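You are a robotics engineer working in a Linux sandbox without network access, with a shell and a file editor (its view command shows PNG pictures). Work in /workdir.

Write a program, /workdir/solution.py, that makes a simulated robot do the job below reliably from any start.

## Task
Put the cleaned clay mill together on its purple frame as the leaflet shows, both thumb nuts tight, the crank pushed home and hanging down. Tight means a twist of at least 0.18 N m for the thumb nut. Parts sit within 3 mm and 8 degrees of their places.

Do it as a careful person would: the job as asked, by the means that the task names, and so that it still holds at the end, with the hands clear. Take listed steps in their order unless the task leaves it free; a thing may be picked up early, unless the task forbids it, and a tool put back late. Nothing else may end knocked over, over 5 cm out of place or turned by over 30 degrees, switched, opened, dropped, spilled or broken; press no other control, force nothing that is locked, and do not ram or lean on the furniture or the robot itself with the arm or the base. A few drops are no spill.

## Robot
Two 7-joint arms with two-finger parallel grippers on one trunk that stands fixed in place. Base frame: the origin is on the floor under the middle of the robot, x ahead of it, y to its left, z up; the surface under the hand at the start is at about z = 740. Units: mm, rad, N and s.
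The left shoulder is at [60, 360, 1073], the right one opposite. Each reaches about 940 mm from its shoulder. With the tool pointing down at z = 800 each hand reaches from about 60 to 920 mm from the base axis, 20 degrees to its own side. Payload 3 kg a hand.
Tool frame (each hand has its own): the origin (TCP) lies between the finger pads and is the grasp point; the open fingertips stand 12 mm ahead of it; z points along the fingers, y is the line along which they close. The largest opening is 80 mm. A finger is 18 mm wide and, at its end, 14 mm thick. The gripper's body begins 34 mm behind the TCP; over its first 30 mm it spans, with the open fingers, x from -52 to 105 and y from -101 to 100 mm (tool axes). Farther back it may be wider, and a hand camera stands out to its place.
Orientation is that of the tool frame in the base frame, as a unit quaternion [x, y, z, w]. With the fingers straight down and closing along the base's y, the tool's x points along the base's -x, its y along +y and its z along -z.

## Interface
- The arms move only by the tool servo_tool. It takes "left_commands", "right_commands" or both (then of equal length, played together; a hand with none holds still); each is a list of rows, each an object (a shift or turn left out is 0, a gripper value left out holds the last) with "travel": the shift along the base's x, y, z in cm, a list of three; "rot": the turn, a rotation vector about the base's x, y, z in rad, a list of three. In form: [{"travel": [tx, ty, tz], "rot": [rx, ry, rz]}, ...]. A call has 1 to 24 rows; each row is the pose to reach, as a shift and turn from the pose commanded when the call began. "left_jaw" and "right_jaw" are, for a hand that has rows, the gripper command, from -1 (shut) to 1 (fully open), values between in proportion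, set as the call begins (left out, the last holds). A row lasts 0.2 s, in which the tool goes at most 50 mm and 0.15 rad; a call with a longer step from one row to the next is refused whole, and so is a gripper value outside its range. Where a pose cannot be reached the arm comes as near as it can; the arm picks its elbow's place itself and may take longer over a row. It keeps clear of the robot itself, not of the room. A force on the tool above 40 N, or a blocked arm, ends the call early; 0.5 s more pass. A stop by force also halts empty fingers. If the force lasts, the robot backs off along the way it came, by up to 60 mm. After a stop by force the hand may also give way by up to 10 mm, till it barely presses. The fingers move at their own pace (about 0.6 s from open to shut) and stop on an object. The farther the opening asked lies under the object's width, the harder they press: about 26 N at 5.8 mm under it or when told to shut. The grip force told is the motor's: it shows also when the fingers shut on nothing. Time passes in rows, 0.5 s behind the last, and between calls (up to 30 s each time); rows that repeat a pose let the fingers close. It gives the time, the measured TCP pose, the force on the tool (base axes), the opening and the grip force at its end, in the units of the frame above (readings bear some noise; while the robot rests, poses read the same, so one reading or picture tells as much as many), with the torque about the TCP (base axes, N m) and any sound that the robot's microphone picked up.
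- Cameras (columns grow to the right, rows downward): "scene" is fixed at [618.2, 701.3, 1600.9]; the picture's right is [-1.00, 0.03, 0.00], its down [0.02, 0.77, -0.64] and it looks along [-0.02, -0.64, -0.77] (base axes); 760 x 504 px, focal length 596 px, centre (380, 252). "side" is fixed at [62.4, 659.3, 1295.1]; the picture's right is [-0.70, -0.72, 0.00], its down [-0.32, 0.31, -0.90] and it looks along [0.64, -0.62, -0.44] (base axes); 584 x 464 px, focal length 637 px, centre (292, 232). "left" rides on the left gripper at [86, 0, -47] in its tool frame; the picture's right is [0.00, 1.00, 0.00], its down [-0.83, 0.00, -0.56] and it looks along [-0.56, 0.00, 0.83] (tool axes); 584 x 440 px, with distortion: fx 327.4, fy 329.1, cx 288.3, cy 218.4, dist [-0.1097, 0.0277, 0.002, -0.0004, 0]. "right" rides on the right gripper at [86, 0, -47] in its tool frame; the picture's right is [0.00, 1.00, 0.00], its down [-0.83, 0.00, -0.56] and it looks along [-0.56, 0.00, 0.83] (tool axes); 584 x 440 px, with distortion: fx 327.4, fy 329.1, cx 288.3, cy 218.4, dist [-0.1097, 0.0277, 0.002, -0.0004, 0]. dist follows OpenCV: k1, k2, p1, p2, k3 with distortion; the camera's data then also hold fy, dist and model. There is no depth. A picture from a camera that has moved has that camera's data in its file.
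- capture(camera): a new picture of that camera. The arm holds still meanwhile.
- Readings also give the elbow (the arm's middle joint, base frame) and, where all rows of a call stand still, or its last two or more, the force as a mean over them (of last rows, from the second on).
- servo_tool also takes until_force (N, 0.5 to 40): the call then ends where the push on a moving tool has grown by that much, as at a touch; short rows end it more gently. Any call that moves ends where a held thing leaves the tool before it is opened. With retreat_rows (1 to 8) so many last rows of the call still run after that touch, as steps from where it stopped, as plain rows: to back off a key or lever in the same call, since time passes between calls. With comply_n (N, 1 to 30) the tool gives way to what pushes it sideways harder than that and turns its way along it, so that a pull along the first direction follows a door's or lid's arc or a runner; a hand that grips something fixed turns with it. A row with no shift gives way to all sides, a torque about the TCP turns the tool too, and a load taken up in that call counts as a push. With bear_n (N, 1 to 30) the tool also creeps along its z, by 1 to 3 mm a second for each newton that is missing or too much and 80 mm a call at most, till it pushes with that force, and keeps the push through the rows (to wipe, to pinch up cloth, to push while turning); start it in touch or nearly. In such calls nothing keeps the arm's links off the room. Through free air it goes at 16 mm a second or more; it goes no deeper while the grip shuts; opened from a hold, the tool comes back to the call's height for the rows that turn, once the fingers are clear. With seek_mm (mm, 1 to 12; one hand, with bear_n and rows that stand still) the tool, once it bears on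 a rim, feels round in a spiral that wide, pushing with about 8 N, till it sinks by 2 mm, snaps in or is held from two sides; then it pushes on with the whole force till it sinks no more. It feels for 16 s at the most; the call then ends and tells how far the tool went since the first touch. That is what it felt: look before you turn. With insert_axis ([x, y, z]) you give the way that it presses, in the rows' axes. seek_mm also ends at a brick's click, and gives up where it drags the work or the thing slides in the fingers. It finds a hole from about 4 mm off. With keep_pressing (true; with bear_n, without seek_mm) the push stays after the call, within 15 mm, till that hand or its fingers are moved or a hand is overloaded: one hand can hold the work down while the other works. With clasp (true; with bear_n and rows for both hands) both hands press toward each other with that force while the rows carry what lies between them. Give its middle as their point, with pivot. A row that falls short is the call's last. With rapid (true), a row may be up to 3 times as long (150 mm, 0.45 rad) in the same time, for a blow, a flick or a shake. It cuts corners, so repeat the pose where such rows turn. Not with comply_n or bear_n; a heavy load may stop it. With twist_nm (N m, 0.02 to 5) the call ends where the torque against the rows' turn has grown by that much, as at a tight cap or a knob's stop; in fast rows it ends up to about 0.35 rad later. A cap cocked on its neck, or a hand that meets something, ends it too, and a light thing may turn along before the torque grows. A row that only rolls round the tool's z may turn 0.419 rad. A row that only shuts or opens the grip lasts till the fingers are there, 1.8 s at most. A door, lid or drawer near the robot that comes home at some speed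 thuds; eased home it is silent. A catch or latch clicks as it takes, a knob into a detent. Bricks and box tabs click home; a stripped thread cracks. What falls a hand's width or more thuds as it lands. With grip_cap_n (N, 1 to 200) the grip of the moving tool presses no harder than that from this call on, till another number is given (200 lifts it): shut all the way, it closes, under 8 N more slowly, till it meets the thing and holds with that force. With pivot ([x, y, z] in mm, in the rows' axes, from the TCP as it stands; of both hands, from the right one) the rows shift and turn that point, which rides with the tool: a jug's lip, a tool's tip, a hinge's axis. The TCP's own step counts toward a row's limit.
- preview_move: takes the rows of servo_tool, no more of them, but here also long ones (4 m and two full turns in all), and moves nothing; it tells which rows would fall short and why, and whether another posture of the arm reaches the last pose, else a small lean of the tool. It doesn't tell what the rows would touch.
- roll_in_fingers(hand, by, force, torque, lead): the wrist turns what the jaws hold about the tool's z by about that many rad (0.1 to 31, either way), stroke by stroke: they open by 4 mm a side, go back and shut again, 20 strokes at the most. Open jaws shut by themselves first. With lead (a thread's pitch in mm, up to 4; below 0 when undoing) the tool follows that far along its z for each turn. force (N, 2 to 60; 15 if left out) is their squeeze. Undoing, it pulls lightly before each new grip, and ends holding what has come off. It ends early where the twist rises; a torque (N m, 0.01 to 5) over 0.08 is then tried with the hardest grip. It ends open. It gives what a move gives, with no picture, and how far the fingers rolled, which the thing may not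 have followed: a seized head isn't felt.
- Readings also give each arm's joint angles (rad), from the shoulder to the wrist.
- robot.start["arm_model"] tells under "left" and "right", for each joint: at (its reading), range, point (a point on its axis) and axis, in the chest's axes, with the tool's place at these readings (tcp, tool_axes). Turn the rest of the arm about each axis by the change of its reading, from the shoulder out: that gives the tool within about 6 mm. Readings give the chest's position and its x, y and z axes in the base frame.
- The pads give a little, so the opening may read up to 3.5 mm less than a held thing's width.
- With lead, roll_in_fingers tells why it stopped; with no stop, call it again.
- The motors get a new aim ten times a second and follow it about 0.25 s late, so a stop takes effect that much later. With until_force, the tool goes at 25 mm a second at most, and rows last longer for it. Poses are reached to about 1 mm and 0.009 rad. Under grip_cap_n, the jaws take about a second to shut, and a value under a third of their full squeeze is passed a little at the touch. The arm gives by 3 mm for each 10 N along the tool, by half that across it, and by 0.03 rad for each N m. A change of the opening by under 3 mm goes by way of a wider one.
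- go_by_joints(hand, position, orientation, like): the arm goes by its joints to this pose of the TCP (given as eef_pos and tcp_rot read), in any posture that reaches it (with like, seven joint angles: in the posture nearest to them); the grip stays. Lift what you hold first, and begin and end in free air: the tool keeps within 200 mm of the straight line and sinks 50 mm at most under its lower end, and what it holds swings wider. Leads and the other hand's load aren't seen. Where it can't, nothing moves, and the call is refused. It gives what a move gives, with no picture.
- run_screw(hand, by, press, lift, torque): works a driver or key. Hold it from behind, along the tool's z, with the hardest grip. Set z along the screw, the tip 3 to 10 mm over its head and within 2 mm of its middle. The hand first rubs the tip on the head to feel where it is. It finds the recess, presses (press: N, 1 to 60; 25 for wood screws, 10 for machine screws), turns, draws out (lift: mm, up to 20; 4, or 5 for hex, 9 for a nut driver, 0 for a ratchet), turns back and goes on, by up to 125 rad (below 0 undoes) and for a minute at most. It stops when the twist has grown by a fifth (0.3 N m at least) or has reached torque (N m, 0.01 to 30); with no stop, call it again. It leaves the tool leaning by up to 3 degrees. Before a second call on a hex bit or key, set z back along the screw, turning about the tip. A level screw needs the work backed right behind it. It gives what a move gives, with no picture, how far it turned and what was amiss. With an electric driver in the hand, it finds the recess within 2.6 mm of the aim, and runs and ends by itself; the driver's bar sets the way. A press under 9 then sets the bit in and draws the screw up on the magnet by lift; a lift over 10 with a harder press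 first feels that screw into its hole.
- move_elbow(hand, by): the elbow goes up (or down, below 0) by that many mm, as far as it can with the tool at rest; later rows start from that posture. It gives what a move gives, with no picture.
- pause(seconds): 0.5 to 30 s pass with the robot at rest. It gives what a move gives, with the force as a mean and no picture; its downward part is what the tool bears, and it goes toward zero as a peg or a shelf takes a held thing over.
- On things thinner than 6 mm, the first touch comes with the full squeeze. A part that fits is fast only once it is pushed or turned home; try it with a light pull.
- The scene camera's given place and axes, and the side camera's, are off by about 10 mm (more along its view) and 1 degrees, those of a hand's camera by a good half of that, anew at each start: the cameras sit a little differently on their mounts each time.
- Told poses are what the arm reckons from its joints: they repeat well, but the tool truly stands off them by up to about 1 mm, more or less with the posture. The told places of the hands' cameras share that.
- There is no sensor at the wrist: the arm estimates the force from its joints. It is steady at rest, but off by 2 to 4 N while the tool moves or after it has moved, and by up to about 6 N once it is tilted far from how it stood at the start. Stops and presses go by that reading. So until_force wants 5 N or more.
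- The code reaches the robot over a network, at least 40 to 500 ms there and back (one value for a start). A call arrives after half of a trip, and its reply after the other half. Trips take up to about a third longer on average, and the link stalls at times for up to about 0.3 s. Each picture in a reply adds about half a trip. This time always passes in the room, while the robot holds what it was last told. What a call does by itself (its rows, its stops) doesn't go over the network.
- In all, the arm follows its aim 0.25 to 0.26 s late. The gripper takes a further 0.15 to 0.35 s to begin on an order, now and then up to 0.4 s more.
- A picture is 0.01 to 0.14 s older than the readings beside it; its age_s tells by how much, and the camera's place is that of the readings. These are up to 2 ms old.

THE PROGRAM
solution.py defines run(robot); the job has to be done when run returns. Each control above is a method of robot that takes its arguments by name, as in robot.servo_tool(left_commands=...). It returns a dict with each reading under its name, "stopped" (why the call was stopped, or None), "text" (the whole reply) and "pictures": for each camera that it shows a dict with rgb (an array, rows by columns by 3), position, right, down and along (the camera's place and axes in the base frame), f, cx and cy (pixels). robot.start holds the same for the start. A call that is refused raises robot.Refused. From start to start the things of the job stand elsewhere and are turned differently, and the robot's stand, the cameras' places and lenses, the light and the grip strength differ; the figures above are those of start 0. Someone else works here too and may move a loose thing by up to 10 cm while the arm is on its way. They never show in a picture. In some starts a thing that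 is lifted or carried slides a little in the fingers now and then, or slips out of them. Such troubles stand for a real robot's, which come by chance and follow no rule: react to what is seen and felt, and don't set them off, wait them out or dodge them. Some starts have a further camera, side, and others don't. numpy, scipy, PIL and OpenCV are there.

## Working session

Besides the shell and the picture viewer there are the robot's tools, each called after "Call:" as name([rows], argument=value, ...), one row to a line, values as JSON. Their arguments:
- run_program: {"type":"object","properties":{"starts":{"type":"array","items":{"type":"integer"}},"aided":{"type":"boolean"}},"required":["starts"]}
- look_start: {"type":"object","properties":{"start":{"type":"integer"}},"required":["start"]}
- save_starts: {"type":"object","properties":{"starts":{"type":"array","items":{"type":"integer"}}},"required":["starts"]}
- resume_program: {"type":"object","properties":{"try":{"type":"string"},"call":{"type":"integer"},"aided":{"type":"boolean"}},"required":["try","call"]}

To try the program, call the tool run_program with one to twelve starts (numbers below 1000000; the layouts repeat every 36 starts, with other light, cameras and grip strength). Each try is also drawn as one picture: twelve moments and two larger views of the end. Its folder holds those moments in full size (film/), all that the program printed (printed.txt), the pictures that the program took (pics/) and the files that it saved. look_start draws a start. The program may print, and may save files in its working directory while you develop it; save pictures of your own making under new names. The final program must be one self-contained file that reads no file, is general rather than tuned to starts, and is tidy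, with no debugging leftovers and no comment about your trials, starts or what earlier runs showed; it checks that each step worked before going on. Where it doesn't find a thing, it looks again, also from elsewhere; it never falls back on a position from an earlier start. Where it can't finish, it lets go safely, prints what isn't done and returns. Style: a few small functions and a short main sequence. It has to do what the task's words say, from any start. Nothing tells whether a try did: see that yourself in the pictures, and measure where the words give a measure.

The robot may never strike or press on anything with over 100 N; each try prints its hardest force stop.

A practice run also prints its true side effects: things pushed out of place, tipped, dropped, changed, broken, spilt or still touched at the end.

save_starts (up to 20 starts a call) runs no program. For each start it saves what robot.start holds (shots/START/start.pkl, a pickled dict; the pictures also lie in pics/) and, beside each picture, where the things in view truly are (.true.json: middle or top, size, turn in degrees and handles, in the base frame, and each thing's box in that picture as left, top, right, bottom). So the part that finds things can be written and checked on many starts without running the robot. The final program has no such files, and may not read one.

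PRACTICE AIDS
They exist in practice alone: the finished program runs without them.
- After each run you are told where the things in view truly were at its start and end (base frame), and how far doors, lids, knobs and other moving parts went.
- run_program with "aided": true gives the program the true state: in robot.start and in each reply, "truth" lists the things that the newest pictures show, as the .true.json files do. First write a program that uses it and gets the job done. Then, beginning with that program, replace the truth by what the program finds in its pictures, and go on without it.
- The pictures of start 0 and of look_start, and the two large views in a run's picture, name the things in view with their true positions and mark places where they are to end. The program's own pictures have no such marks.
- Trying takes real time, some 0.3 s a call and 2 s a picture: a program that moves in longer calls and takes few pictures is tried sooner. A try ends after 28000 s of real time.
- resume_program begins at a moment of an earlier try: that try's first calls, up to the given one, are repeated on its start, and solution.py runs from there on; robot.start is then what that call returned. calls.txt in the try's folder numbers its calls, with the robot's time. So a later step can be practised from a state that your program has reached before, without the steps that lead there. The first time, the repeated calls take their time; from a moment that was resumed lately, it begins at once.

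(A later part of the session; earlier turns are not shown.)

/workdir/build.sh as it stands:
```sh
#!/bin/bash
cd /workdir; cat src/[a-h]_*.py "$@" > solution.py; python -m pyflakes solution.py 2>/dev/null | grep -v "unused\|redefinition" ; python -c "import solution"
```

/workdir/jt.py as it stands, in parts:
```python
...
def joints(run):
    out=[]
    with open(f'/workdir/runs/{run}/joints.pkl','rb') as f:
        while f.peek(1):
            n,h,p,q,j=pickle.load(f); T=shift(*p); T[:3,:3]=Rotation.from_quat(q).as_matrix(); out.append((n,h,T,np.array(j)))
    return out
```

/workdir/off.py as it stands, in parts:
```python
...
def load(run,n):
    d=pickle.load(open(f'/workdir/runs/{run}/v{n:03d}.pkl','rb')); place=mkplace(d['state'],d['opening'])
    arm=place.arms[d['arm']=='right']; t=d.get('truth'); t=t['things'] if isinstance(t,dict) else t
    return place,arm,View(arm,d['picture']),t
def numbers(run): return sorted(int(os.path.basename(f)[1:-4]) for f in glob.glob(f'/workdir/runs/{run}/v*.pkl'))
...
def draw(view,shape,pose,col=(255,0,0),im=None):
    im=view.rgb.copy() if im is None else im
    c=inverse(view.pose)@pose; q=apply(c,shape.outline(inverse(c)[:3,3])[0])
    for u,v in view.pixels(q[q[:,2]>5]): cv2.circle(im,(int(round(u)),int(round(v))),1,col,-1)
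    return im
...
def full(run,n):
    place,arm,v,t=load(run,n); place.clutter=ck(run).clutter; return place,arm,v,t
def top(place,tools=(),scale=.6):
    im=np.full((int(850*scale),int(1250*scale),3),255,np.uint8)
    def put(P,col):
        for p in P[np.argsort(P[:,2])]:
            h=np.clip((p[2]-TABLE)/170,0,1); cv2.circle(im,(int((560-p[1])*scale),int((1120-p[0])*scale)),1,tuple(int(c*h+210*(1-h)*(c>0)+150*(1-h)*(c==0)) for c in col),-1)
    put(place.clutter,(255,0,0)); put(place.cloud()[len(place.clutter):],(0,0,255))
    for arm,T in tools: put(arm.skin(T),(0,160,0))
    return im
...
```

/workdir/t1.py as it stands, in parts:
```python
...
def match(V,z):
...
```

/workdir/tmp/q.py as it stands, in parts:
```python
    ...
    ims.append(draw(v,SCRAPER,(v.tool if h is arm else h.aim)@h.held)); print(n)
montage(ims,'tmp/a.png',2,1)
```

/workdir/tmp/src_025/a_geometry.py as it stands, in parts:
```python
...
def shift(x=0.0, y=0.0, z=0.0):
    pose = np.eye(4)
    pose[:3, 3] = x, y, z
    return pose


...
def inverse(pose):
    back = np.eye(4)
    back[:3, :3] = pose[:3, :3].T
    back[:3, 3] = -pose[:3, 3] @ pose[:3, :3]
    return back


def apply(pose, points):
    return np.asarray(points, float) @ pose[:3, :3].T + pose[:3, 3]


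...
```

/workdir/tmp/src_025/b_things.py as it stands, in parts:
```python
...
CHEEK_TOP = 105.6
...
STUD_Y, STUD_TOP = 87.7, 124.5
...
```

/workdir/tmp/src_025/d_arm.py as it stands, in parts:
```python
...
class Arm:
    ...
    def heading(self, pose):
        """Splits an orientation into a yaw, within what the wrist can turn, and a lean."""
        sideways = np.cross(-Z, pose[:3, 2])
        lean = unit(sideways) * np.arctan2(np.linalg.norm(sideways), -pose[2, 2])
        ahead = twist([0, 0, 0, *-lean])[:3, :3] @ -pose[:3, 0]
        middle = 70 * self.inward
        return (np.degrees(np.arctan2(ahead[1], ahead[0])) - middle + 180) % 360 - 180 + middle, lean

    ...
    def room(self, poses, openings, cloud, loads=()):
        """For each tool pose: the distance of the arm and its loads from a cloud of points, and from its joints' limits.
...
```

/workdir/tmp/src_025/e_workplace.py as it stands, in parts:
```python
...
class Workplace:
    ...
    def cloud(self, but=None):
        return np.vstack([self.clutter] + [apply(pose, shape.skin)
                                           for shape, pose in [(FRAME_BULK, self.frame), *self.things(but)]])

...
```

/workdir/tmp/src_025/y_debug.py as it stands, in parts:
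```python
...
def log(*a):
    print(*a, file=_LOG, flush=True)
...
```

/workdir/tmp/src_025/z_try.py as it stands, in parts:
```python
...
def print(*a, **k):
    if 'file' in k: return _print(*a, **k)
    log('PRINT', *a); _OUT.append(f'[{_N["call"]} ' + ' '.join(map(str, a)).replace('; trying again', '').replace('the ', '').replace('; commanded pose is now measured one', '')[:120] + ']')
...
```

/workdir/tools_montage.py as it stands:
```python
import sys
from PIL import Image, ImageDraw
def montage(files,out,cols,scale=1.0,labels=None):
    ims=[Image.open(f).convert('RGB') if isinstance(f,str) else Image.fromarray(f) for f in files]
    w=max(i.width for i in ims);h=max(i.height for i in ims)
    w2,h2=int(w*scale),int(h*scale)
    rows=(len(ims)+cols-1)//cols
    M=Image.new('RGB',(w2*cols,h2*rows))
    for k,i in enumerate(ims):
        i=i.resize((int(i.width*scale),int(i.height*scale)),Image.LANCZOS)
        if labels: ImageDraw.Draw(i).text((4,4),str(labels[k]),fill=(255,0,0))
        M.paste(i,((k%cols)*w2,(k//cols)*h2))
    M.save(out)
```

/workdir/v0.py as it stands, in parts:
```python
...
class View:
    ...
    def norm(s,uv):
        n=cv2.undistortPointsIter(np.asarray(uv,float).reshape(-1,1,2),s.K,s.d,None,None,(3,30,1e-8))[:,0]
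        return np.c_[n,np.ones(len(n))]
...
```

Call:
run_program(starts=[217,220,226,229,232,238], aided=true)

```text
start 217: the program ran to its end; ended at 1934 s after 734 calls; force stops 0; side effects: none; picture: runs/026_start217/film.png
truly, at the start (base frame, mm): steel roller middle [617.0, 254.0, 763.0], turned 178.0 degrees; scraper plate middle [514.0, 257.0, 771.0], turned -92.0 degrees; bearing cover middle [575.0, 71.0, 745.0], turned -78.0 degrees; steel roller middle [674.0, 252.0, 763.0], turned -2.0 degrees; scraper plate middle [559.0, 256.0, 771.0], turned -92.0 degrees; bearing cover middle [694.0, -231.0, 745.0], turned 38.0 degrees; catch tray middle [866.0, -279.0, 749.0], turned -22.0 degrees; crank handle middle [466.0, -100.0, 749.0], turned -118.0 degrees; thumb nut middle [632.0, -142.0, 748.0], turned 17.0 degrees; thumb nut middle [564.0, -217.0, 748.0], turned 53.0 degrees; drying rest middle [594.0, 255.0, 750.0], turned -92.0 degrees; black daisy bead middle [625.0, -417.0, 759.0], turned 127.0 degrees; pink round bead middle [685.0, -394.0, 756.0], turned -159.0 degrees; silver end cap middle [625.0, -463.0, 756.0], turned 90.0 degrees
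truly, at the end (base frame, mm): steel roller middle [692.0, 0.0, 831.0], turned 0.0 degrees; scraper plate middle [663.0, 1.0, 823.0], turned -90.0 degrees; bearing cover middle [706.0, 89.0, 851.0], turned -90.0 degrees; steel roller middle [718.0, -1.0, 831.0], turned -180.0 degrees; scraper plate middle [747.0, 0.0, 823.0], turned -90.0 degrees; bearing cover middle [705.0, -88.0, 851.0], turned 90.0 degrees; catch tray middle [705.0, 0.0, 755.0], turned -90.0 degrees; crank handle middle [691.0, -112.0, 800.0], turned -91.0 degrees; thumb nut middle [705.0, 88.0, 864.0], turned 117.0 degrees; thumb nut middle [737.0, 63.0, 844.0], turned -123.0 degrees; silver end cap middle [625.0, -463.0, 756.0], turned 90.0 degrees; black daisy bead middle [625.0, -417.0, 759.0], turned 127.0 degrees; bead board middle [655.0, -440.0, 748.0], turned -90.0 degrees; purple round bead middle [685.0, -486.0, 757.0], turned 90.0 degrees; yellow drum bead middle [685.0, -440.0, 757.0], turned 164.0 degrees; pink round bead middle [685.0, -394.0, 756.0], turned -159.0 degrees
aside39 DROP[-107, -155, 58] [42 right stop: x] tra DROP[14, -1, 174] [84 left stop: x] rol DROP[-97, 208, 66] [108 left stop: x] aside128 [129 left stop: stopped in row 8 (left hand): held thing left tool] aside150 rol DROP[-115, 216, 119] [191 left stop: x] scr DROP[-107, 116, 103] [240 right stop: x] scr DROP[-99, 87, 146] [294 left stop: x] cov DROP[0, -152, 147] [335 right stop: x] pass353 [355 right stop: stopped in row 2 (right hand): held thing left tool] aside373 cov [401 nut is no longer where it was] DROP[1, 87, 151] [424 left stop: x] nut [507 nut is no longer where it was] drag516 drag531 [551 nut was not between fingers] [574 nut slipped out of fingers] drag588 [612 nut was not between fingers] drag626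 [643 nut is no longer where it was] [664 nut was not between fingers] GAVEUP [674 crank slipped out of fingers] aside694 DROP[-194, 24, 40] [697 left stop: x] cra cpu 449 rss 286

start 220: the program ran to its end; ended at 2469 s after 890 calls; force stops 0; side effects: none; picture: runs/026_start220/film.png
truly, at the start (base frame, mm): steel roller middle [661.0, 178.0, 763.0], turned -152.0 degrees; scraper plate middle [569.0, 130.0, 771.0], turned -62.0 degrees; bearing cover middle [524.0, -127.0, 745.0], turned -60.0 degrees; steel roller middle [711.0, 204.0, 763.0], turned 28.0 degrees; scraper plate middle [609.0, 151.0, 771.0], turned -62.0 degrees; bearing cover middle [665.0, -271.0, 745.0], turned -106.0 degrees; catch tray middle [856.0, -236.0, 749.0], turned -10.0 degrees; crank handle middle [502.0, -235.0, 749.0], turned -73.0 degrees; thumb nut middle [614.0, -186.0, 748.0], turned 69.0 degrees; thumb nut middle [612.0, -385.0, 748.0], turned 126.0 degrees; drying rest middle [641.0, 167.0, 750.0], turned -62.0 degrees; black daisy bead middle [625.0, -467.0, 759.0], turned 127.0 degrees; pink round bead middle [685.0, -444.0, 756.0], turned -159.0 degrees
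truly, at the end (base frame, mm): steel roller middle [692.0, -50.0, 831.0], turned 180.0 degrees; scraper plate middle [663.0, -49.0, 823.0], turned -90.0 degrees; bearing cover middle [705.0, 38.0, 851.0], turned -90.0 degrees; steel roller middle [697.0, 168.0, 752.0], turned -46.0 degrees; scraper plate middle [625.0, 263.0, 754.0], turned -56.0 degrees; bearing cover middle [709.0, 135.0, 745.0], turned -44.0 degrees; catch tray middle [705.0, -48.0, 755.0], turned -90.0 degrees; crank handle middle [690.0, -162.0, 800.0], turned -91.0 degrees; thumb nut middle [705.0, 38.0, 864.0], turned 84.0 degrees; thumb nut middle [705.0, -138.0, 864.0], turned -113.0 degrees; black daisy bead middle [625.0, -467.0, 759.0], turned 127.0 degrees; silver end cap middle [625.0, -513.0, 756.0], turned 90.0 degrees; bead board middle [655.0, -490.0, 748.0], turned -90.0 degrees; yellow drum bead middle [685.0, -490.0, 757.0], turned 164.0 degrees; pink round bead middle [685.0, -444.0, 756.0], turned -159.0 degrees; purple round bead middle [685.0, -536.0, 757.0], turned 90.0 degrees
DROP[152, -186, 61] [42 right stop: x] tra DROP[-108, 205, 105] [86 left stop: x] DROP[10, 127, 153] [105 left stop: x] drag127 [151 roller is nowhere to be seen] drag173 [199 roller is nowhere to be seen] drag222 [235 roller is no longer where it was] [258 roller is nowhere to be seen] GAVEUP drag258 drag274 aside300 rol DROP[42, 0, 190] [336 right stop: x] DROP[-82, 181, 146] [355 right stop: x] [377 scraper was not between fingers] [394 scraper was not between fingers] drag404 [424 scraper was not between fingers] drag433 [459 scraper was not between fingers] GAVEUP drag460 drag476 pass500 scr DROP[-150, 88, 146] [550 left stop: x] DROP[0, 62, 147] [573 right stop: x] cov [612 cover was not between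 fingers] [629 cover was not between fingers] [646 cover was not between fingers] [664 cover was not between fingers] [683 cover was not between fingers] [700 cover was not between fingers] GAVEUP DROP[-150, 87, 150] [712 right stop: x] nut DROP[-67, -294, 38] [801 right stop: x] nut DROP[-89, -152, 39] [857 right stop: x] cra cpu 637 rss 314

start 226: the program ran to its end; ended at 1922 s after 761 calls; force stops 2, the hardest at 58 N; side effects: none; picture: runs/026_start226/film.png
truly, at the start (base frame, mm): steel roller middle [640.0, 182.0, 763.0], turned -154.0 degrees; scraper plate middle [548.0, 137.0, 771.0], turned -64.0 degrees; bearing cover middle [608.0, -61.0, 745.0], turned -161.0 degrees; steel roller middle [691.0, 207.0, 763.0], turned 26.0 degrees; scraper plate middle [588.0, 156.0, 771.0], turned -64.0 degrees; bearing cover middle [661.0, -328.0, 745.0], turned 168.0 degrees; catch tray middle [808.0, -270.0, 749.0], turned 3.0 degrees; crank handle middle [572.0, -342.0, 749.0], turned -72.0 degrees; thumb nut middle [506.0, -128.0, 748.0], turned -86.0 degrees; thumb nut middle [768.0, -390.0, 748.0], turned 10.0 degrees; drying rest middle [620.0, 172.0, 750.0], turned -64.0 degrees; black daisy bead middle [625.0, -517.0, 759.0], turned 127.0 degrees; pink round bead middle [685.0, -494.0, 756.0], turned -159.0 degrees; silver end cap middle [625.0, -563.0, 756.0], turned 90.0 degrees; bead board middle [655.0, -540.0, 748.0], turned -90.0 degrees; yellow drum bead middle [685.0, -540.0, 757.0], turned 164.0 degrees
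truly, at the end (base frame, mm): steel roller middle [719.0, -100.0, 831.0], turned 0.0 degrees; scraper plate middle [747.0, -101.0, 823.0], turned -90.0 degrees; bearing cover middle [706.0, -12.0, 851.0], turned -90.0 degrees; steel roller middle [692.0, -100.0, 831.0], turned 0.0 degrees; scraper plate middle [663.0, -99.0, 823.0], turned 90.0 degrees; bearing cover middle [705.0, -188.0, 851.0], turned -90.0 degrees; catch tray middle [809.0, -270.0, 749.0], turned 2.0 degrees; crank handle middle [690.0, -212.0, 800.0], turned -90.0 degrees; thumb nut middle [705.0, -12.0, 864.0], turned -129.0 degrees; thumb nut middle [712.0, -300.0, 748.0], turned 38.0 degrees; black daisy bead middle [625.0, -517.0, 759.0], turned 127.0 degrees; silver end cap middle [625.0, -563.0, 756.0], turned 90.0 degrees; bead board middle [655.0, -540.0, 748.0], turned -90.0 degrees; pink round bead middle [685.0, -494.0, 756.0], turned -159.0 degrees; yellow drum bead middle [685.0, -540.0, 757.0], turned 164.0 degrees; purple round bead middle [685.0, -586.0, 757.0], turned 90.0 degrees
[39 tray was not between fingers] [57 tray was not between fingers] [74 tray was not between fingers] [91 tray was not between fingers] [108 tray was not between fingers] [125 tray was not between fingers] GAVEUP DROP[113, 208, 118] [137 left stop: x] DROP[-65, 281, 133] [156 left stop: x] rol drag187 drag200 drag215 aside235 rol DROP[-279, 193, 60] [272 right stop: x] DROP[-111, 70, 121] [297 right stop: x] scr drag337 aside362 pass392 scr DROP[-20, -209, 95] [443 right arm refused to move: row 1 steps farther than a row can; nothing moved] aside464 cov [492 cover is no longer where it was] DROP[-14, -206, 102] [515 right stop: x] cov DROP[-168, -12, 123] [555 left stop: x] nut DROP[19, -222, 119] [628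 right stop: x] [644 nut was not between fingers] [660 nut was not between fingers] [676 nut was not between fingers] [695 nut was not between fingers] [715 nut was not between fingers] GAVEUP DROP[-61, -178, 65] [726 right stop: x] cra cpu 360 rss 289

start 229: the program ran to its end; ended at 3179 s after 949 calls; force stops 0; side effects: none; picture: runs/026_start229/film.png
truly, at the start (base frame, mm): steel roller middle [656.0, 243.0, 763.0], turned -159.0 degrees; scraper plate middle [560.0, 206.0, 771.0], turned -69.0 degrees; bearing cover middle [489.0, -45.0, 745.0], turned 18.0 degrees; steel roller middle [709.0, 264.0, 763.0], turned 21.0 degrees; scraper plate middle [602.0, 222.0, 771.0], turned -69.0 degrees; bearing cover middle [769.0, -242.0, 745.0], turned 8.0 degrees; catch tray middle [927.0, -232.0, 749.0], turned -24.0 degrees; crank handle middle [575.0, -254.0, 749.0], turned -89.0 degrees; thumb nut middle [496.0, -206.0, 748.0], turned -4.0 degrees; thumb nut middle [665.0, -163.0, 748.0], turned 86.0 degrees; black daisy bead middle [625.0, -417.0, 759.0], turned 127.0 degrees; pink round bead middle [685.0, -394.0, 756.0], turned -159.0 degrees; silver end cap middle [625.0, -463.0, 756.0], turned 90.0 degrees; yellow drum bead middle [685.0, -440.0, 757.0], turned 164.0 degrees; bead board middle [655.0, -440.0, 748.0], turned -90.0 degrees; pen blank middle [795.0, -405.0, 822.0], turned -90.0 degrees
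truly, at the end (base frame, mm): steel roller middle [692.0, 0.0, 831.0], turned 180.0 degrees; scraper plate middle [663.0, -1.0, 823.0], turned 90.0 degrees; bearing cover middle [705.0, 88.0, 851.0], turned 90.0 degrees; steel roller middle [719.0, 0.0, 831.0], turned -180.0 degrees; scraper plate middle [570.0, -4.0, 742.0], turned -91.0 degrees; bearing cover middle [706.0, -88.0, 851.0], turned -90.0 degrees; catch tray middle [706.0, -2.0, 755.0], turned -91.0 degrees; crank handle middle [690.0, -112.0, 800.0], turned -90.0 degrees; thumb nut middle [705.0, -88.0, 864.0], turned 157.0 degrees; thumb nut middle [705.0, 88.0, 864.0], turned 25.0 degrees; silver end cap middle [625.0, -463.0, 756.0], turned 90.0 degrees; black daisy bead middle [625.0, -417.0, 759.0], turned 127.0 degrees; bead board middle [655.0, -440.0, 748.0], turned -90.0 degrees; purple round bead middle [685.0, -486.0, 757.0], turned 90.0 degrees; yellow drum bead middle [685.0, -440.0, 757.0], turned 164.0 degrees; pink round bead middle [685.0, -394.0, 756.0], turned -159.0 degrees
aside39 DROP[-47, -30, 149] [42 right stop: x] tra DROP[-12, -1, 145] [85 left stop: x] rol DROP[-25, 72, 162] [108 left stop: x] rol DROP[-109, -1, 145] [152 left stop: x] DROP[-119, 0, 124] [171 left stop: x] drag180 [204 scraper was not between fingers] drag213 [239 scraper was not between fingers] drag249 drag261 drag278 drag296 drag311 drag328 drag341 drag354 [361 scraper could not be taken in a fitting way] drag374 drag391 drag410 drag428 drag448 drag466 drag486 [512 scraper was not between fingers] GAVEUP drag513 drag533 drag550 pass572 scr DROP[-216, -45, 95] [622 left stop: x] cov DROP[0, -88, 166] [668 right stop: x] aside690 cov DROP[-284, -205, 37] [740 left stop: x] DROP[-174, -66, 82] [766 right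 stop: x] nut nut DROP[-56, -188, 65] [911 right stop: x] cra cpu 889 rss 285

start 232: the program ran to its end; ended at 1939 s after 728 calls; force stops 0; side effects: none; picture: runs/026_start232/film.png
truly, at the start (base frame, mm): steel roller middle [703.0, 154.0, 763.0], turned 160.0 degrees; scraper plate middle [606.0, 189.0, 771.0], turned -110.0 degrees; bearing cover middle [396.0, -268.0, 745.0], turned -69.0 degrees; steel roller middle [757.0, 135.0, 763.0], turned -20.0 degrees; scraper plate middle [649.0, 174.0, 771.0], turned -110.0 degrees; bearing cover middle [780.0, -310.0, 745.0], turned 30.0 degrees; catch tray middle [945.0, -307.0, 749.0], turned 154.0 degrees; crank handle middle [621.0, -286.0, 749.0], turned -75.0 degrees; thumb nut middle [577.0, -55.0, 748.0], turned 77.0 degrees; thumb nut middle [587.0, -392.0, 748.0], turned 162.0 degrees; pink round bead middle [685.0, -494.0, 756.0], turned -159.0 degrees; black daisy bead middle [625.0, -517.0, 759.0], turned 127.0 degrees; pen blank middle [795.0, -505.0, 822.0], turned -90.0 degrees; yellow drum bead middle [685.0, -540.0, 757.0], turned 164.0 degrees; bead board middle [655.0, -540.0, 748.0], turned -90.0 degrees; silver end cap middle [625.0, -563.0, 756.0], turned 90.0 degrees
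truly, at the end (base frame, mm): steel roller middle [691.0, -101.0, 831.0], turned -180.0 degrees; scraper plate middle [747.0, -100.0, 823.0], turned -90.0 degrees; bearing cover middle [510.0, -141.0, 745.0], turned -30.0 degrees; steel roller middle [719.0, -100.0, 831.0], turned 0.0 degrees; scraper plate middle [706.0, -99.0, 848.0], turned -84.0 degrees; bearing cover middle [722.0, -60.0, 855.0], turned -89.0 degrees; catch tray middle [705.0, -100.0, 755.0], turned -90.0 degrees; crank handle middle [692.0, -212.0, 800.0], turned -90.0 degrees; thumb nut middle [705.0, -12.0, 864.0], turned -173.0 degrees; thumb nut middle [705.0, -188.0, 864.0], turned -76.0 degrees; black daisy bead middle [625.0, -517.0, 759.0], turned 127.0 degrees; silver end cap middle [625.0, -563.0, 756.0], turned 90.0 degrees; bead board middle [655.0, -540.0, 748.0], turned -90.0 degrees; pink round bead middle [685.0, -494.0, 756.0], turned -159.0 degrees; yellow drum bead middle [685.0, -540.0, 757.0], turned 164.0 degrees; purple round bead middle [685.0, -586.0, 757.0], turned 90.0 degrees
aside39 DROP[-100, -208, 41] [42 right stop: x] [57 tray is no longer where it was] tra DROP[-107, 208, 113] [102 left stop: x] DROP[53, 233, 112] [122 left stop: x] rol rol DROP[-65, 0, 157] [187 right stop: x] DROP[-2, 0, 177] [206 right stop: x] [223 scraper was not between fingers] pass251 [284 scraper did not go in] scr [308 scraper lies where no hand can get at it] [313 scraper lies where no hand can get at it] [326 scraper lies where no hand can get at it] [330 scraper lies where no hand can get at it] [344 scraper lies where no hand can get at it] [349 scraper lies where no hand can get at it] GAVEUP DROP[-1, 36, 147] [361 right stop: x] DROP[-14, 76, 160] [398 left stop: x] [429 cover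 did not go in] [439 cover did not go in] [449 cover did not go in] aside450 [469 cover did not go in] GAVEUP aside470 [489 cover did not go in] [498 cover did not go in] [508 cover did not go in] aside509 [529 cover did not go in] [538 cover did not go in] [548 cover did not go in] GAVEUP aside549 DROP[-146, 79, 125] [563 right stop: x] nut DROP[23, -194, 39] [624 right stop: x] nut DROP[-13, -139, 90] [693 right stop: x] cra cpu 377 rss 319

start 238: the program ran to its end; ended at 3975 s after 1221 calls; force stops 0; side effects: none; picture: runs/026_start238/film.png
truly, at the start (base frame, mm): steel roller middle [710.0, 293.0, 763.0], turned -146.0 degrees; scraper plate middle [624.0, 236.0, 771.0], turned -56.0 degrees; bearing cover middle [548.0, -37.0, 745.0], turned 134.0 degrees; steel roller middle [757.0, 325.0, 763.0], turned 34.0 degrees; scraper plate middle [662.0, 261.0, 771.0], turned -56.0 degrees; bearing cover middle [672.0, -286.0, 745.0], turned 175.0 degrees; catch tray middle [775.0, -238.0, 749.0], turned -51.0 degrees; crank handle middle [591.0, -216.0, 749.0], turned -80.0 degrees; thumb nut middle [593.0, -295.0, 748.0], turned -42.0 degrees; thumb nut middle [606.0, -125.0, 748.0], turned -172.0 degrees; pink round bead middle [685.0, -394.0, 756.0], turned -159.0 degrees; black daisy bead middle [625.0, -417.0, 759.0], turned 127.0 degrees; drying rest middle [691.0, 281.0, 750.0], turned -56.0 degrees; pen blank middle [795.0, -405.0, 822.0], turned -90.0 degrees; yellow drum bead middle [685.0, -440.0, 757.0], turned 164.0 degrees; bead board middle [655.0, -440.0, 748.0], turned -90.0 degrees
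truly, at the end (base frame, mm): steel roller middle [718.0, 0.0, 831.0], turned -180.0 degrees; scraper plate middle [747.0, 1.0, 823.0], turned 90.0 degrees; bearing cover middle [705.0, 88.0, 851.0], turned 90.0 degrees; steel roller middle [692.0, -1.0, 831.0], turned -180.0 degrees; scraper plate middle [663.0, 1.0, 823.0], turned 90.0 degrees; bearing cover middle [705.0, -87.0, 851.0], turned 90.0 degrees; catch tray middle [705.0, 0.0, 755.0], turned 90.0 degrees; crank handle middle [691.0, -112.0, 800.0], turned -90.0 degrees; thumb nut middle [705.0, -88.0, 864.0], turned 116.0 degrees; thumb nut middle [705.0, 88.0, 864.0], turned -70.0 degrees; silver end cap middle [625.0, -463.0, 756.0], turned 90.0 degrees; black daisy bead middle [625.0, -417.0, 759.0], turned 127.0 degrees; bead board middle [655.0, -440.0, 748.0], turned -90.0 degrees; purple round bead middle [685.0, -486.0, 757.0], turned 90.0 degrees; yellow drum bead middle [685.0, -440.0, 757.0], turned 164.0 degrees; pink round bead middle [685.0, -394.0, 756.0], turned -159.0 degrees
DROP[71, -239, 169] [42 right stop: x] tra DROP[14, 1, 173] [85 left stop: x] rol DROP[32, 224, 145] [109 left stop: x] aside126 rol DROP[-96, 227, 61] [161 left stop: x] DROP[104, 130, 145] [183 left stop: x] drag192 pass219 scr drag256 drag268 drag281 drag294 drag308 drag320 drag333 drag347 [351 scraper could not be taken in a fitting way] drag361 drag373 drag387 drag399 drag412 drag426 drag440 drag453 [458 scraper could not be taken in a fitting way] drag467 drag481 drag495 drag508 drag521 drag534 drag546 drag560 [564 scraper could not be taken in a fitting way] drag574 drag588 drag601 drag614 drag627 drag642 drag655 drag668 [672 scraper could not be taken in a fitting way] drag682 drag695 drag709 drag722 drag734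 drag748 drag762 drag774 [779 scraper could not be taken in a fitting way] drag789 drag802 drag815 drag828 pass853 scr DROP[-156, -19, 50] [901 left stop: x] cov DROP[-8, -217, 119] [944 right stop: x] cov DROP[-165, 53, 38] [989 left stop: x] nut DROP[0, -131, 151] [1049 right stop: x] pass1066 nut DROP[-57, -172, 59] [1188 right stop: x] cra cpu 1043 rss 289
```

```bash
cd /workdir && ./build.sh && ./lg.sh 026_start226 33 57 190 | grep -v "{jaw: 1.0}"; grep -n "passed its limit" runs/026_start226/log.txt | cut -c1-220; ./lg.sh 026_start226 636 645 190
```

```text
#33 t91 r 24r [423.3 201.3 -231.6] {jaw: 0.73} -> [822.6 -269.1 818.3] o 69.0 0.1
 v34 TRAY sup 0.61 moved [0.97 0.94 0.] [-0. 0. 0.42] at [809.89 -268.26 749.05]
#35 t93 r 2r [1.1 1.2 -10.] -> [824.6 -268.0 808.4] o 69.0 0.1
#36 t95 r 11r [-0.1 0.1 -45.] {uf: 8.0} -> [824.4 -267.7 775.1] o 69.0 0.0 {stopped: " 9 (right hand): touch
#37 t97 r 6r [-0.1 0.1 -11.7] {uf: 10.0} -> [824.7 -268.2 772.8] o 69.0 0.0 {stopped: " 5 (right hand): touch
#38 t99 r 5r [0. 0. 0.] {jaw: 0.73} -> [824.7 -267.7 773.1] o 69.0 0.0
#39 t100 r 4r [-0.4 0.6 45.6] -> [823.6 -266.6 818.3] o 69.0 0.0
PRINT the tray was not between the fingers
#40 t102 r 6r [0. 0. 161.6] -> [823.6 -266.6 979.1] o 69.0 0.1
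===== lost40 call 40 cpu 35
#44 t113 r move_elbow {hand: right by: 100} -> [736.6 -194.7 1018.8] o 80.0 0.1 {right OOR: row 1}
FIND tray [43 46 48 50] rating 0.82 [809.39 -269.73 750.54 -1.36 -1.84 -87.26]
#51 t133 r 9r [-17.4 23.1 -183.3] {jaw: 0.73} -> [823.1 -266.2 819.3] o 69.0 0.1
 v52 TRAY sup 0.81 moved [0.6 1.26 0.01] [-0. -0. -0.14] at [809.99 -268.47 750.55]
#53 t134 r 2r [0.7 0.8 -9.8] -> [823.5 -265.6 810.4] o 69.0 0.1
#54 t137 r 11r [0.4 -1.6 -45.1] {uf: 8.0} -> [824.8 -267.3 777.7] o 69.0 0.1 {stopped: " 10 (right hand): touch
#55 t139 r 7r [-0.5 -0. -12.8] {uf: 10.0} -> [825.0 -267.1 775.1] o 69.0 0.1 {stopped: " 6 (right hand): touch
#56 t141 r 5r [0. 0. 0.] {jaw: 0.73} -> [824.9 -267.6 775.7] F [4.6 -2.3 1.1] o 69.0 0.0
#57 t142 r 4r [-1. 1.8 44.8] -> [822.9 -265.1 818.9] o 69.0 0.0
PRINT the tray was not between the fingers
579:#387 t986 r 11r [ -0.1   0.1 -45.1] {'until_force': 8.0} -> [445.6, 33.3, 753.1] F [-0.1, -1.7, 0.3] M [0.16, -0.29, -0.26] o 55.4 0.1 {'stopped': 'stopped in row 11 (right hand): the force on the tool passed its lim
607:#405 t1022 r 11r [  19.4 -151.2   33.9]  -> [537.7, -124.0, 869.5] F [-3.2, -1.7, -0.7] M [0.32, -0.26, -0.4] o 56.3 0.1 {'stopped': 'stopped in row 8 (right hand): the force on the tool passed its limit at 58 N (the
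#636 t1678 r 11r [102.8 42.7 0.] {jaw: 1.0} -> [790.3 -332.4 1019.6] o 79.5 0.1 {stops so far: 2 the hardest at 58 N}
FIND nut [631 633 635 637] rating 0.92 [712.45 -298.87 747.99 -0. -0. 0.]
#638 t1684 r 9r [-77.8 33. -209.8] {jaw: -0.05} -> [712.2 -298.5 809.7] o 38.2 0.0 {stops so far: 2 the hardest at 58 N}
 v639 NUT sup 0.64 moved [-0.38 -0.33 -0.] [-0. 0. 0.] at [712.06 -299.2 747.98]
#640 t1686 r 2r [-0.3 -0.4 -10.] -> [712.2 -299.3 799.9] o 38.2 0.0 {stops so far: 2 the hardest at 58 N}
#641 t1688 r 11r [-0. 0. -45.1] {uf: 8.0} -> [713.4 -298.7 770.7] o 38.2 0.1 {stopped: " 9 (right hand): touch
#642 t1690 r 8r [-1.3 -0.5 -16.1] {uf: 10.0} -> [712.7 -299.3 770.6] o 38.1 0.0 {stopped: " 4 (right hand): touch
#643 t1692 r 5r [0. 0. 0.] {jaw: -0.05} -> [713.1 -299.2 770.7] o 38.1 0.1 {stops so far: 2 the hardest at 58 N}
#644 t1693 r 4r [-0.6 0.1 39.] -> [711.5 -298.8 808.5] o 38.2 0.0 {stops so far: 2 the hardest at 58 N}
PRINT the nut was not between the fingers
#645 t1695 r 6r [0. 0. 170.7] -> [711.5 -298.7 979.7] o 38.2 0.0 {stops so far: 2 the hardest at 58 N}
===== lost645 call 645 cpu 333
```

```bash
cd /workdir && cat >> off.py <<'E'
def tools(run):
    J={}
    with open(f'/workdir/runs/{run}/joints.pkl','rb') as f:
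        while 1:
            try: j=pickle.load(f)
            except EOFError: return J
            T=shift(*j[2]); T[:3,:3]=Rotation.from_quat(j[3]).as_matrix(); J[j[0]]=T
def show(run,ns,cols=3,name='tmp/a.png',kinds=None,scale=1):
    ims=[]
    for n in ns:
        r=run
        if isinstance(n,tuple): r,n=n
        place,arm,v,t=load(r,n); im=v.rgb.copy()
        for p in place.parts:
            if p.pose is not None and not p.seated and kinds and p.kind.name in kinds: draw(v,p.kind.shape,p.pose,im=im)
        cv2.putText(im,f'{r[9:]}:{n}',(5,18),0,.6,(255,255,255),2); ims.append(cv2.resize(im,None,fx=scale,fy=scale,interpolation=cv2.INTER_AREA))
    ims+=[ims[0]*0]*(-len(ims)%cols)
    cv2.imwrite(name,np.vstack([np.hstack(ims[i:i+cols]) for i in range(0,len(ims),cols)])[...,::-1])
E
cat > tmp/x.py <<'E'
from off import *
R='026_start226'; J=tools(R); ims=[]
for n,c in ((34,37),(639,642)):
    place,arm,v,t=full(R,n)
    print(arm.heading(J[c]),arm.room([J[c]],69,place.cloud()))
    print([(x['name'],x['centre'],x['size']) for x in t if np.linalg.norm(x['centre'][:2]-J[c][:2,3])<200])
    ims.append(top(place,[(arm,J[c])]))
cv2.imwrite('tmp/b.png',np.hstack(ims)[...,::-1])
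show(R,[34,639,43],kinds=('tray','nut'))
E
python - < tmp/x.py
```

```text
(np.float64(181.997804235442), array([ 0. , -0.4,  0. ])) (array([5.8]), array([0.6]))
[('bearing cover', [661.0, -328.0, 745.0], [22.0, 104.0, 10.0]), ('catch tray', [808.0, -270.0, 749.0], [145.0, 58.0, 18.0]), ('thumb nut', [768.0, -390.0, 748.0], [28.0, 28.0, 16.0])]
(np.float64(90.0), array([ 0., -0.,  0.])) (array([21.]), array([1.]))
[('steel roller', [719.0, -100.0, 831.0], [25.0, 25.0, 180.0]), ('bearing cover', [705.0, -188.0, 851.0], [22.0, 104.0, 10.0]), ('catch tray', [809.0, -270.0, 749.0], [145.0, 58.0, 18.0]), ('crank handle', [572.0, -342.0, 749.0], [76.0, 18.0, 78.0]), ('thumb nut', [712.0, -300.0, 748.0], [28.0, 28.0, 16.0]), ('pink round bead', [685.0, -494.0, 756.0], [17.0, 17.0, 13.0])]
```

View /workdir/tmp/a.png

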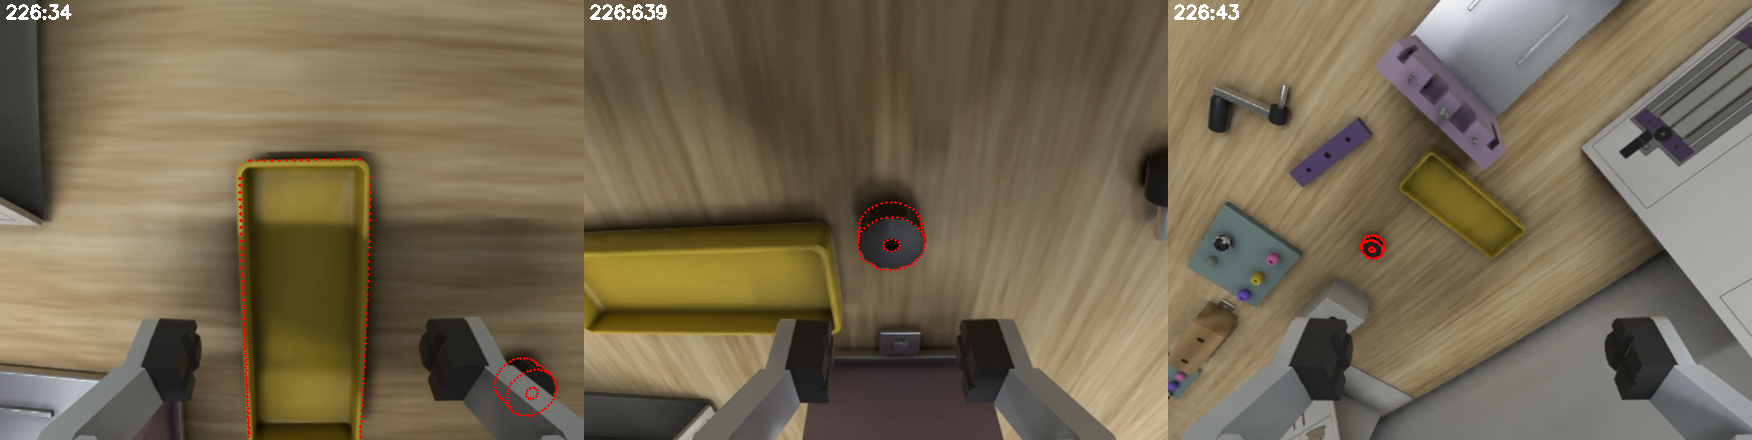

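View /workdir/tmp/b.png

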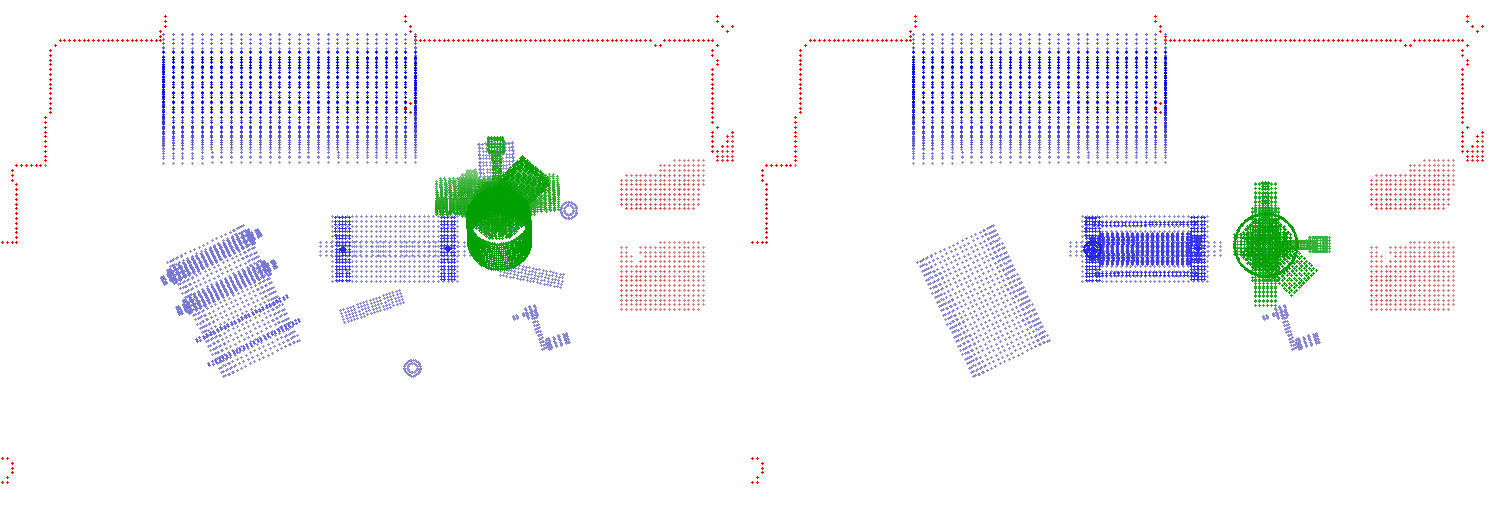

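```bash
cd /workdir && cat > tmp/x.py <<'E'
from off import *
import re
R='026_start226'; J=tools(R)
place,arm,v,t=full(R,34)
pts=apply(place.frame,[(x,y,CHEEK_TOP) for x in (51.85,) for y in (-98.8,-88,-76.75)]+[(0,-STUD_Y,STUD_TOP)])
for l in open(f'runs/{R}/log.txt'):
    m=re.match(r'#(\d+) .*until_force.*F (\[.*?\]) M (\[.*?\]).*changed(.{0,80})',l)
    if m and int(m[1])<126: print(m[1],J[int(m[1])][:3,3],apply(inverse(J[int(m[1])]),pts).round().tolist(),m[2],m[3],m[4][:40])
E
python - < tmp/x.py; ./lg.sh 026_start226 362 406 190 | grep -v "{jaw: 1.0}"
```

```text
36 [ 824.4 -267.7  775.1] [[-27.0, -74.0, -91.0], [-26.0, -84.0, -91.0], [-26.0, -96.0, -91.0], [-65.0, -87.0, -131.0]] [-0.4, -1.6, -0.7] [0.15, -0.37, -0.01]  by as much as was asked; the commanded 
37 [ 824.7 -268.2  772.8] [[-27.0, -73.0, -94.0], [-27.0, -84.0, -93.0], [-27.0, -95.0, -93.0], [-66.0, -86.0, -133.0]] [1.3, -1.6, -0.1] [0.16, 0.0, -0.09]  by as much as was asked; the commanded 
54 [ 824.8 -267.3  777.7] [[-27.0, -70.0, -92.0], [-26.0, -81.0, -92.0], [-26.0, -92.0, -92.0], [-65.0, -83.0, -132.0]] [0.9, -2.4, -0.6] [0.24, -0.18, -0.2]  by as much as was asked; the commanded 
55 [ 825.  -267.1  775.1] [[-27.0, -71.0, -93.0], [-27.0, -82.0, -93.0], [-26.0, -93.0, -93.0], [-66.0, -84.0, -133.0]] [3.3, -1.3, 2.0] [0.24, 0.3, -0.3]  by as much as was asked; the commanded 
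71 [ 824.8 -267.1  777.3] [[-27.0, -71.0, -92.0], [-26.0, -81.0, -92.0], [-26.0, -93.0, -92.0], [-65.0, -83.0, -131.0]] [-0.5, -0.7, -1.6] [0.06, -0.28, -0.25]  by as much as was asked; the commanded 
72 [ 824.7 -266.2  775.2] [[-27.0, -70.0, -93.0], [-27.0, -81.0, -93.0], [-26.0, -92.0, -93.0], [-65.0, -82.0, -132.0]] [0.4, -1.9, 1.5] [0.27, 0.03, -0.27]  by as much as was asked; the commanded 
88 [ 824.2 -267.   779.2] [[-27.0, -71.0, -90.0], [-26.0, -81.0, -90.0], [-26.0, -93.0, -90.0], [-64.0, -83.0, -130.0]] [0.4, -1.3, -0.4] [0.0, -0.23, -0.16]  by as much as was asked; the commanded 
89 [ 824.3 -267.5  776. ] [[-27.0, -71.0, -92.0], [-27.0, -82.0, -92.0], [-26.0, -93.0, -92.0], [-65.0, -84.0, -132.0]] [-0.3, -1.3, -0.2] [-0.03, -0.2, -0.14]  by as much as was asked; the commanded 
105 [ 824.6 -266.7  778. ] [[-27.0, -69.0, -91.0], [-27.0, -80.0, -92.0], [-26.0, -91.0, -92.0], [-65.0, -82.0, -131.0]] [-0.3, -2.2, 0.5] [0.27, -0.13, -0.02]  by as much as was asked; the commanded 
106 [ 824.5 -266.6  776.3] [[-27.0, -70.0, -92.0], [-27.0, -80.0, -93.0], [-26.0, -92.0, -93.0], [-66.0, -82.0, -132.0]] [1.5, -1.8, 0.1] [0.38, 0.05, -0.31]  by as much as was asked; the commanded 
122 [ 824.9 -266.3  777.1] [[-27.0, -70.0, -92.0], [-27.0, -80.0, -92.0], [-26.0, -92.0, -92.0], [-65.0, -82.0, -132.0]] [1.1, -0.9, 0.2] [-0.05, 0.03, -0.16]  by as much as was asked; the commanded 
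123 [ 824.6 -266.5  776.1] [[-27.0, -70.0, -92.0], [-27.0, -81.0, -92.0], [-26.0, -92.0, -92.0], [-65.0, -83.0, -132.0]] [1.7, -3.8, 2.5] [0.65, 0.17, -0.05]  by as much as was asked; the commanded 
#363 t928 r 20r [-180.1 122.2 3.3] -> [396.7 -6.8 788.8] o 44.3 26.2
#364 t931 r 10r [-0.1 0. -29.9] {uf: 8.0} -> [396.6 -6.2 759.6] o 44.3 27.1
#365 t933 r 5r [0. 0. 0.] {jaw: 0.38} -> [396.6 -6.2 759.7] o 55.4 0.1
#366 t935 r 7r [3. 2.4 52.] -> [399.6 -4.9 811.4] o 55.4 0.1
===== lost366 call 366 cpu 233
#367 t939 r 15r [0.6 -465.5 238.6] -> [399.5 -469.6 1049.7] o 55.4 0.0
#368 t940 l move_elbow {hand: left by: 100} -> [399.9 469.0 1050.3] o 79.5 0.0
#371 t946 l move_elbow {hand: left by: 100} -> [356.6 -52.9 1019.1] o 79.5 0.0 {left OOR: row 1}
#374 t951 l move_elbow {hand: left by: 100} -> [331.0 47.5 1019.4] o 79.5 0.0 {left OOR: row 1}
#377 t956 l move_elbow {hand: left by: 100} -> [410.9 120.9 1019.7] o 79.5 0.1 {left OOR: row 1}
FIND scraper [370 373 376 379] rating 0.92 [431.11 20.92 741.98 -39.57 -83.55 -39.57]
#380 t969 l move_elbow {hand: left by: 100} -> [514.6 79.7 1019.7] o 79.5 0.0 {left OOR: row 1}
#381 t973 l 16r [-114.6 390.3 30.3] -> [400.5 470.7 1050.2] o 79.5 0.0
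#382 t974 r move_elbow {hand: right by: 100} -> [399.8 -469.6 1049.6] o 55.4 0.0 {right OOR: row 1}
#383 t980 r 24r [43. 462.9 -222.3] {jaw: 0.4} -> [443.1 -6.2 827.5] o 55.4 0.1
#384 t981 r 3r [3.7 40.3 -19.3] {jaw: 0.4} -> [446.7 33.3 808.6] o 55.4 0.1
 v385 SCRAPER sup 0.75 moved [-1.49 -0.76 -0.02] [-0. 0. -0.34] at [429.62 20.16 741.96]
#386 t982 r 2r [-1.4 -0.8 -10.2] -> [445.5 32.4 798.3] o 55.4 0.0
#387 t986 r 11r [-0.1 0.1 -45.1] {uf: 8.0} -> [445.6 33.3 753.1] o 55.4 0.1 {stopped: 11 (right hand): the force on the tool passed its limit at 40 N stops so far: 1 the hardest at 40 N}
#388 t987 r 4r [-0.4 -0.6 -3.1] {uf: 8} -> [445.8 33.2 752.8] F [-0.4 -2.9 6.8] o 55.2 0.0 {stops so far: 1 the hardest at 40 N}
#389 t988 r 2r [0.6 0.5 3.5] -> [445.7 33.2 752.8] o 55.4 0.1 {stops so far: 1 the hardest at 40 N}
#390 t990 r 5r [0. 0. 0.] {jaw: -1.0} -> [445.7 33.1 753.4] o 44.5 26.8 {stops so far: 1 the hardest at 40 N}
#391 t992 r 5r [0. 0. 30.] -> [445.6 33.1 783.1] o 44.5 26.9 {stops so far: 1 the hardest at 40 N}
 v392 TRUE scraper in tool [0.4 1.1 0.1] -141.0 90 [770.0 774.0]
 v392 SCRAPER sup 0.80 moved [-0.58 -0.17 -0.82] [-0.08 0.24 0.1] at [429.74 20.62 771.18]
#393 t999 r 17r [94. -95.2 61.4] -> [539.5 -62.5 844.6] o 44.5 27.1 {stops so far: 1 the hardest at 40 N}
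#394 t1000 l move_elbow {hand: left by: 100} -> [400.7 469.8 1050.2] o 79.5 0.0 {left OOR: row 1 stops so far: 1 the hardest at 40 N}
#395 t1006 l 24r [129. -417.6 -110.6] {jaw: -0.62} -> [529.0 52.1 938.7] o 15.0 0.1 {stops so far: 1 the hardest at 40 N}
 v396 TRUE scraper in tool [0.5 0.1 -0.7] 163.0 68 [786.0 913.0]
#398 t1008 r 2r [-0.1 0.5 -0.2] -> [539.9 -61.5 844.3] o 44.5 26.7 {stops so far: 1 the hardest at 40 N}
#399 t1012 l 12r [-5.3 -41.6 -35.3] {uf: 8.0} -> [524.5 10.7 904.6] o 15.0 0.0 {stops so far: 1 the hardest at 40 N}
 v400 SCRAPER sup 0.87 moved [-0.26 -1.99 -0.61] [-0.93 -0.46 2.06] at [519.85 -51.83 849.27]
#401 t1013 l 2r [-3.7 -8.8 -7.8] -> [520.2 2.0 896.5] o 15.0 0.0 {stops so far: 1 the hardest at 40 N}
#402 t1016 l 11r [-2.8 -34.6 -28.8] {uf: 8.0} -> [517.3 -32.2 867.6] o 15.0 0.1 {stops so far: 1 the hardest at 40 N}
#403 t1018 l 5r [0. 0. 0.] {jaw: -1.0} -> [517.7 -32.8 867.6] o 3.5 27.3 {stops so far: 1 the hardest at 40 N}
#404 t1020 r 5r [0. 0. 0.] {jaw: 0.4} -> [539.4 -61.4 844.5] o 56.3 0.0 {stops so far: 1 the hardest at 40 N}
#405 t1022 r 11r [19.4 -151.2 33.9] -> [537.7 -124.0 869.5] o 56.3 0.1 {stopped: 8 (right hand): the force on the tool passed its limit at 58 N stops so far: 2 the hardest at 58 N}
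 v406 TRUE scraper in tool [1.1 -0.3 -1.6] 164.0 69 [787.0 913.0]
 v406 SCRAPER sup 0.76 moved [-0.07 0.77 0.13] [0.11 0.28 0.3] at [519.73 -50.89 849.08]
```

```bash
cd /workdir && grep "FIND\|DROP" runs/026_start220/log.txt | tail -n +11 | cut -c1-150 | head -40; cat > tmp/x.py <<'E'
from off import *
R='026_start220'; N=numbers(R)
near=lambda k:[n for n in N if n>k]
show(R,[*near(107)[:1],*near(135)[:2],*near(358)[1:3],*near(600)[:1]],kinds=('roller','scraper','cover'))
E
python - < tmp/x.py
```

```text
DROP tray [ 857.   -236.    801.07   -0.25    0.26   80.29]
FIND tray [46, 48, 50, 52] rating 0.84 [ 856.85 -236.7   748.04    1.89   -2.39   79.8 ]
DROP roller [597.13 155.42 845.09  -0.4   -3.09  11.29]
FIND roller [89, 91, 93, 95] rating 0.64 [ 580.13  155.64  762.23    0.     -0.   -152.08]
DROP roller [714.81  76.95 892.85  -0.14  -2.44  14.  ]
FIND roller [110, 112, 114, 116] rating 0.10 None
FIND roller [110, 112, 114, 116, 120, 122, 125, 127] rating 0.46 [ 968.31 -218.07  808.19   29.09   19.97   65.86]
FIND roller [136, 138, 140] rating 0.27 None
FIND roller [136, 138, 140, 143, 145, 148, 151] rating 0.04 None
FIND roller [154, 157, 159, 161] rating 0.02 None
FIND roller [154, 157, 159, 161, 165, 167, 170, 173] rating 0.49 [ 984.84 -241.89  795.76   28.65   17.58   61.03]
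FIND roller [184, 186, 188] rating 0.00 None
FIND roller [184, 186, 188, 191, 193, 196, 199] rating 0.03 None
FIND roller [202, 204, 207, 210] rating 0.03 None
FIND roller [202, 204, 207, 210, 214, 216, 219, 222] rating 0.50 [ 992.73 -247.14  790.16   28.32   16.78   58.87]
FIND roller [231, 233] rating 0.31 [ 788.36 -451.24  798.94   40.97    8.68   22.44]
FIND roller [240, 242, 244, 246] rating 0.23 None
FIND roller [240, 242, 244, 246, 250, 252, 255, 258] rating 0.10 None
FIND roller [268, 270, 272, 274] rating 0.75 [ 572.07  171.4   759.54   -0.94   -0.8  -154.23]
FIND roller [283, 286, 289, 292] rating 0.72 [ 552.09  213.05  758.1     1.76   -8.33 -154.13]
DROP scraper [747.02 -50.03 929.4    0.19  -0.12   0.17]
FIND scraper [339, 341, 343, 345] rating 0.82 [794.51 -38.04 745.05   7.1  -84.02   6.76]
DROP scraper [623.24 131.18 885.84  -0.09   0.02  25.42]
FIND scraper [360, 363, 366, 369] rating 0.83 [644.39 133.81 758.61   7.96 -67.54  12.86]
FIND scraper [380, 382, 384, 386] rating 0.84 [644.79 134.44 758.62   7.69 -67.61  12.84]
FIND scraper [398, 400, 402, 404] rating 0.88 [629.03 148.85 758.4   13.77 -67.02  21.46]
FIND scraper [411, 413, 415, 417] rating 0.60 [ 623.76  169.56  761.98 -112.45  -26.64 -112.45]
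FIND scraper [427, 429, 431, 433] rating 0.38 [636.08 174.49 742.01  28.09 -86.78  28.09]
FIND scraper [442, 445, 448, 451] rating 0.79 [ 643.98  247.77  755.47  -89.93  -26.65 -121.18]
FIND scraper [470, 472, 474, 476] rating 0.90 [796.24 -34.52 741.98   6.85 -89.81   6.85]
FIND scraper [485, 487, 489, 491] rating 0.88 [ 795.98 -163.49  741.99    6.72  -89.82    6.72]
DROP cover [ 554.64   37.97  885.86    0.17   -0.14 -179.78]
FIND cover [555, 557, 559, 561] rating 0.93 [581.69  31.74 744.91  -0.    -0.     2.19]
DROP cover [ 704.74   12.09  886.65    0.19    0.13 -179.86]
FIND cover [577, 579, 581, 583] rating 0.90 [ 708.61  135.51  744.95    0.     -0.   -133.67]
FIND cover [616, 618, 620, 622] rating 0.98 [708.62 136.01 744.93   0.     0.    46.47]
FIND cover [633, 635, 637, 639] rating 0.97 [708.47 135.88 744.96   0.    -0.    46.5 ]
FIND cover [650, 652, 654, 656] rating 0.96 [708.64 136.02 744.94   0.     0.    46.44]
FIND cover [668, 671, 673, 675] rating 0.96 [708.51 135.97 744.94   0.     0.    46.45]
FIND cover [687, 689, 691, 693] rating 0.98 [708.63 135.89 744.96   0.     0.    46.46]
```

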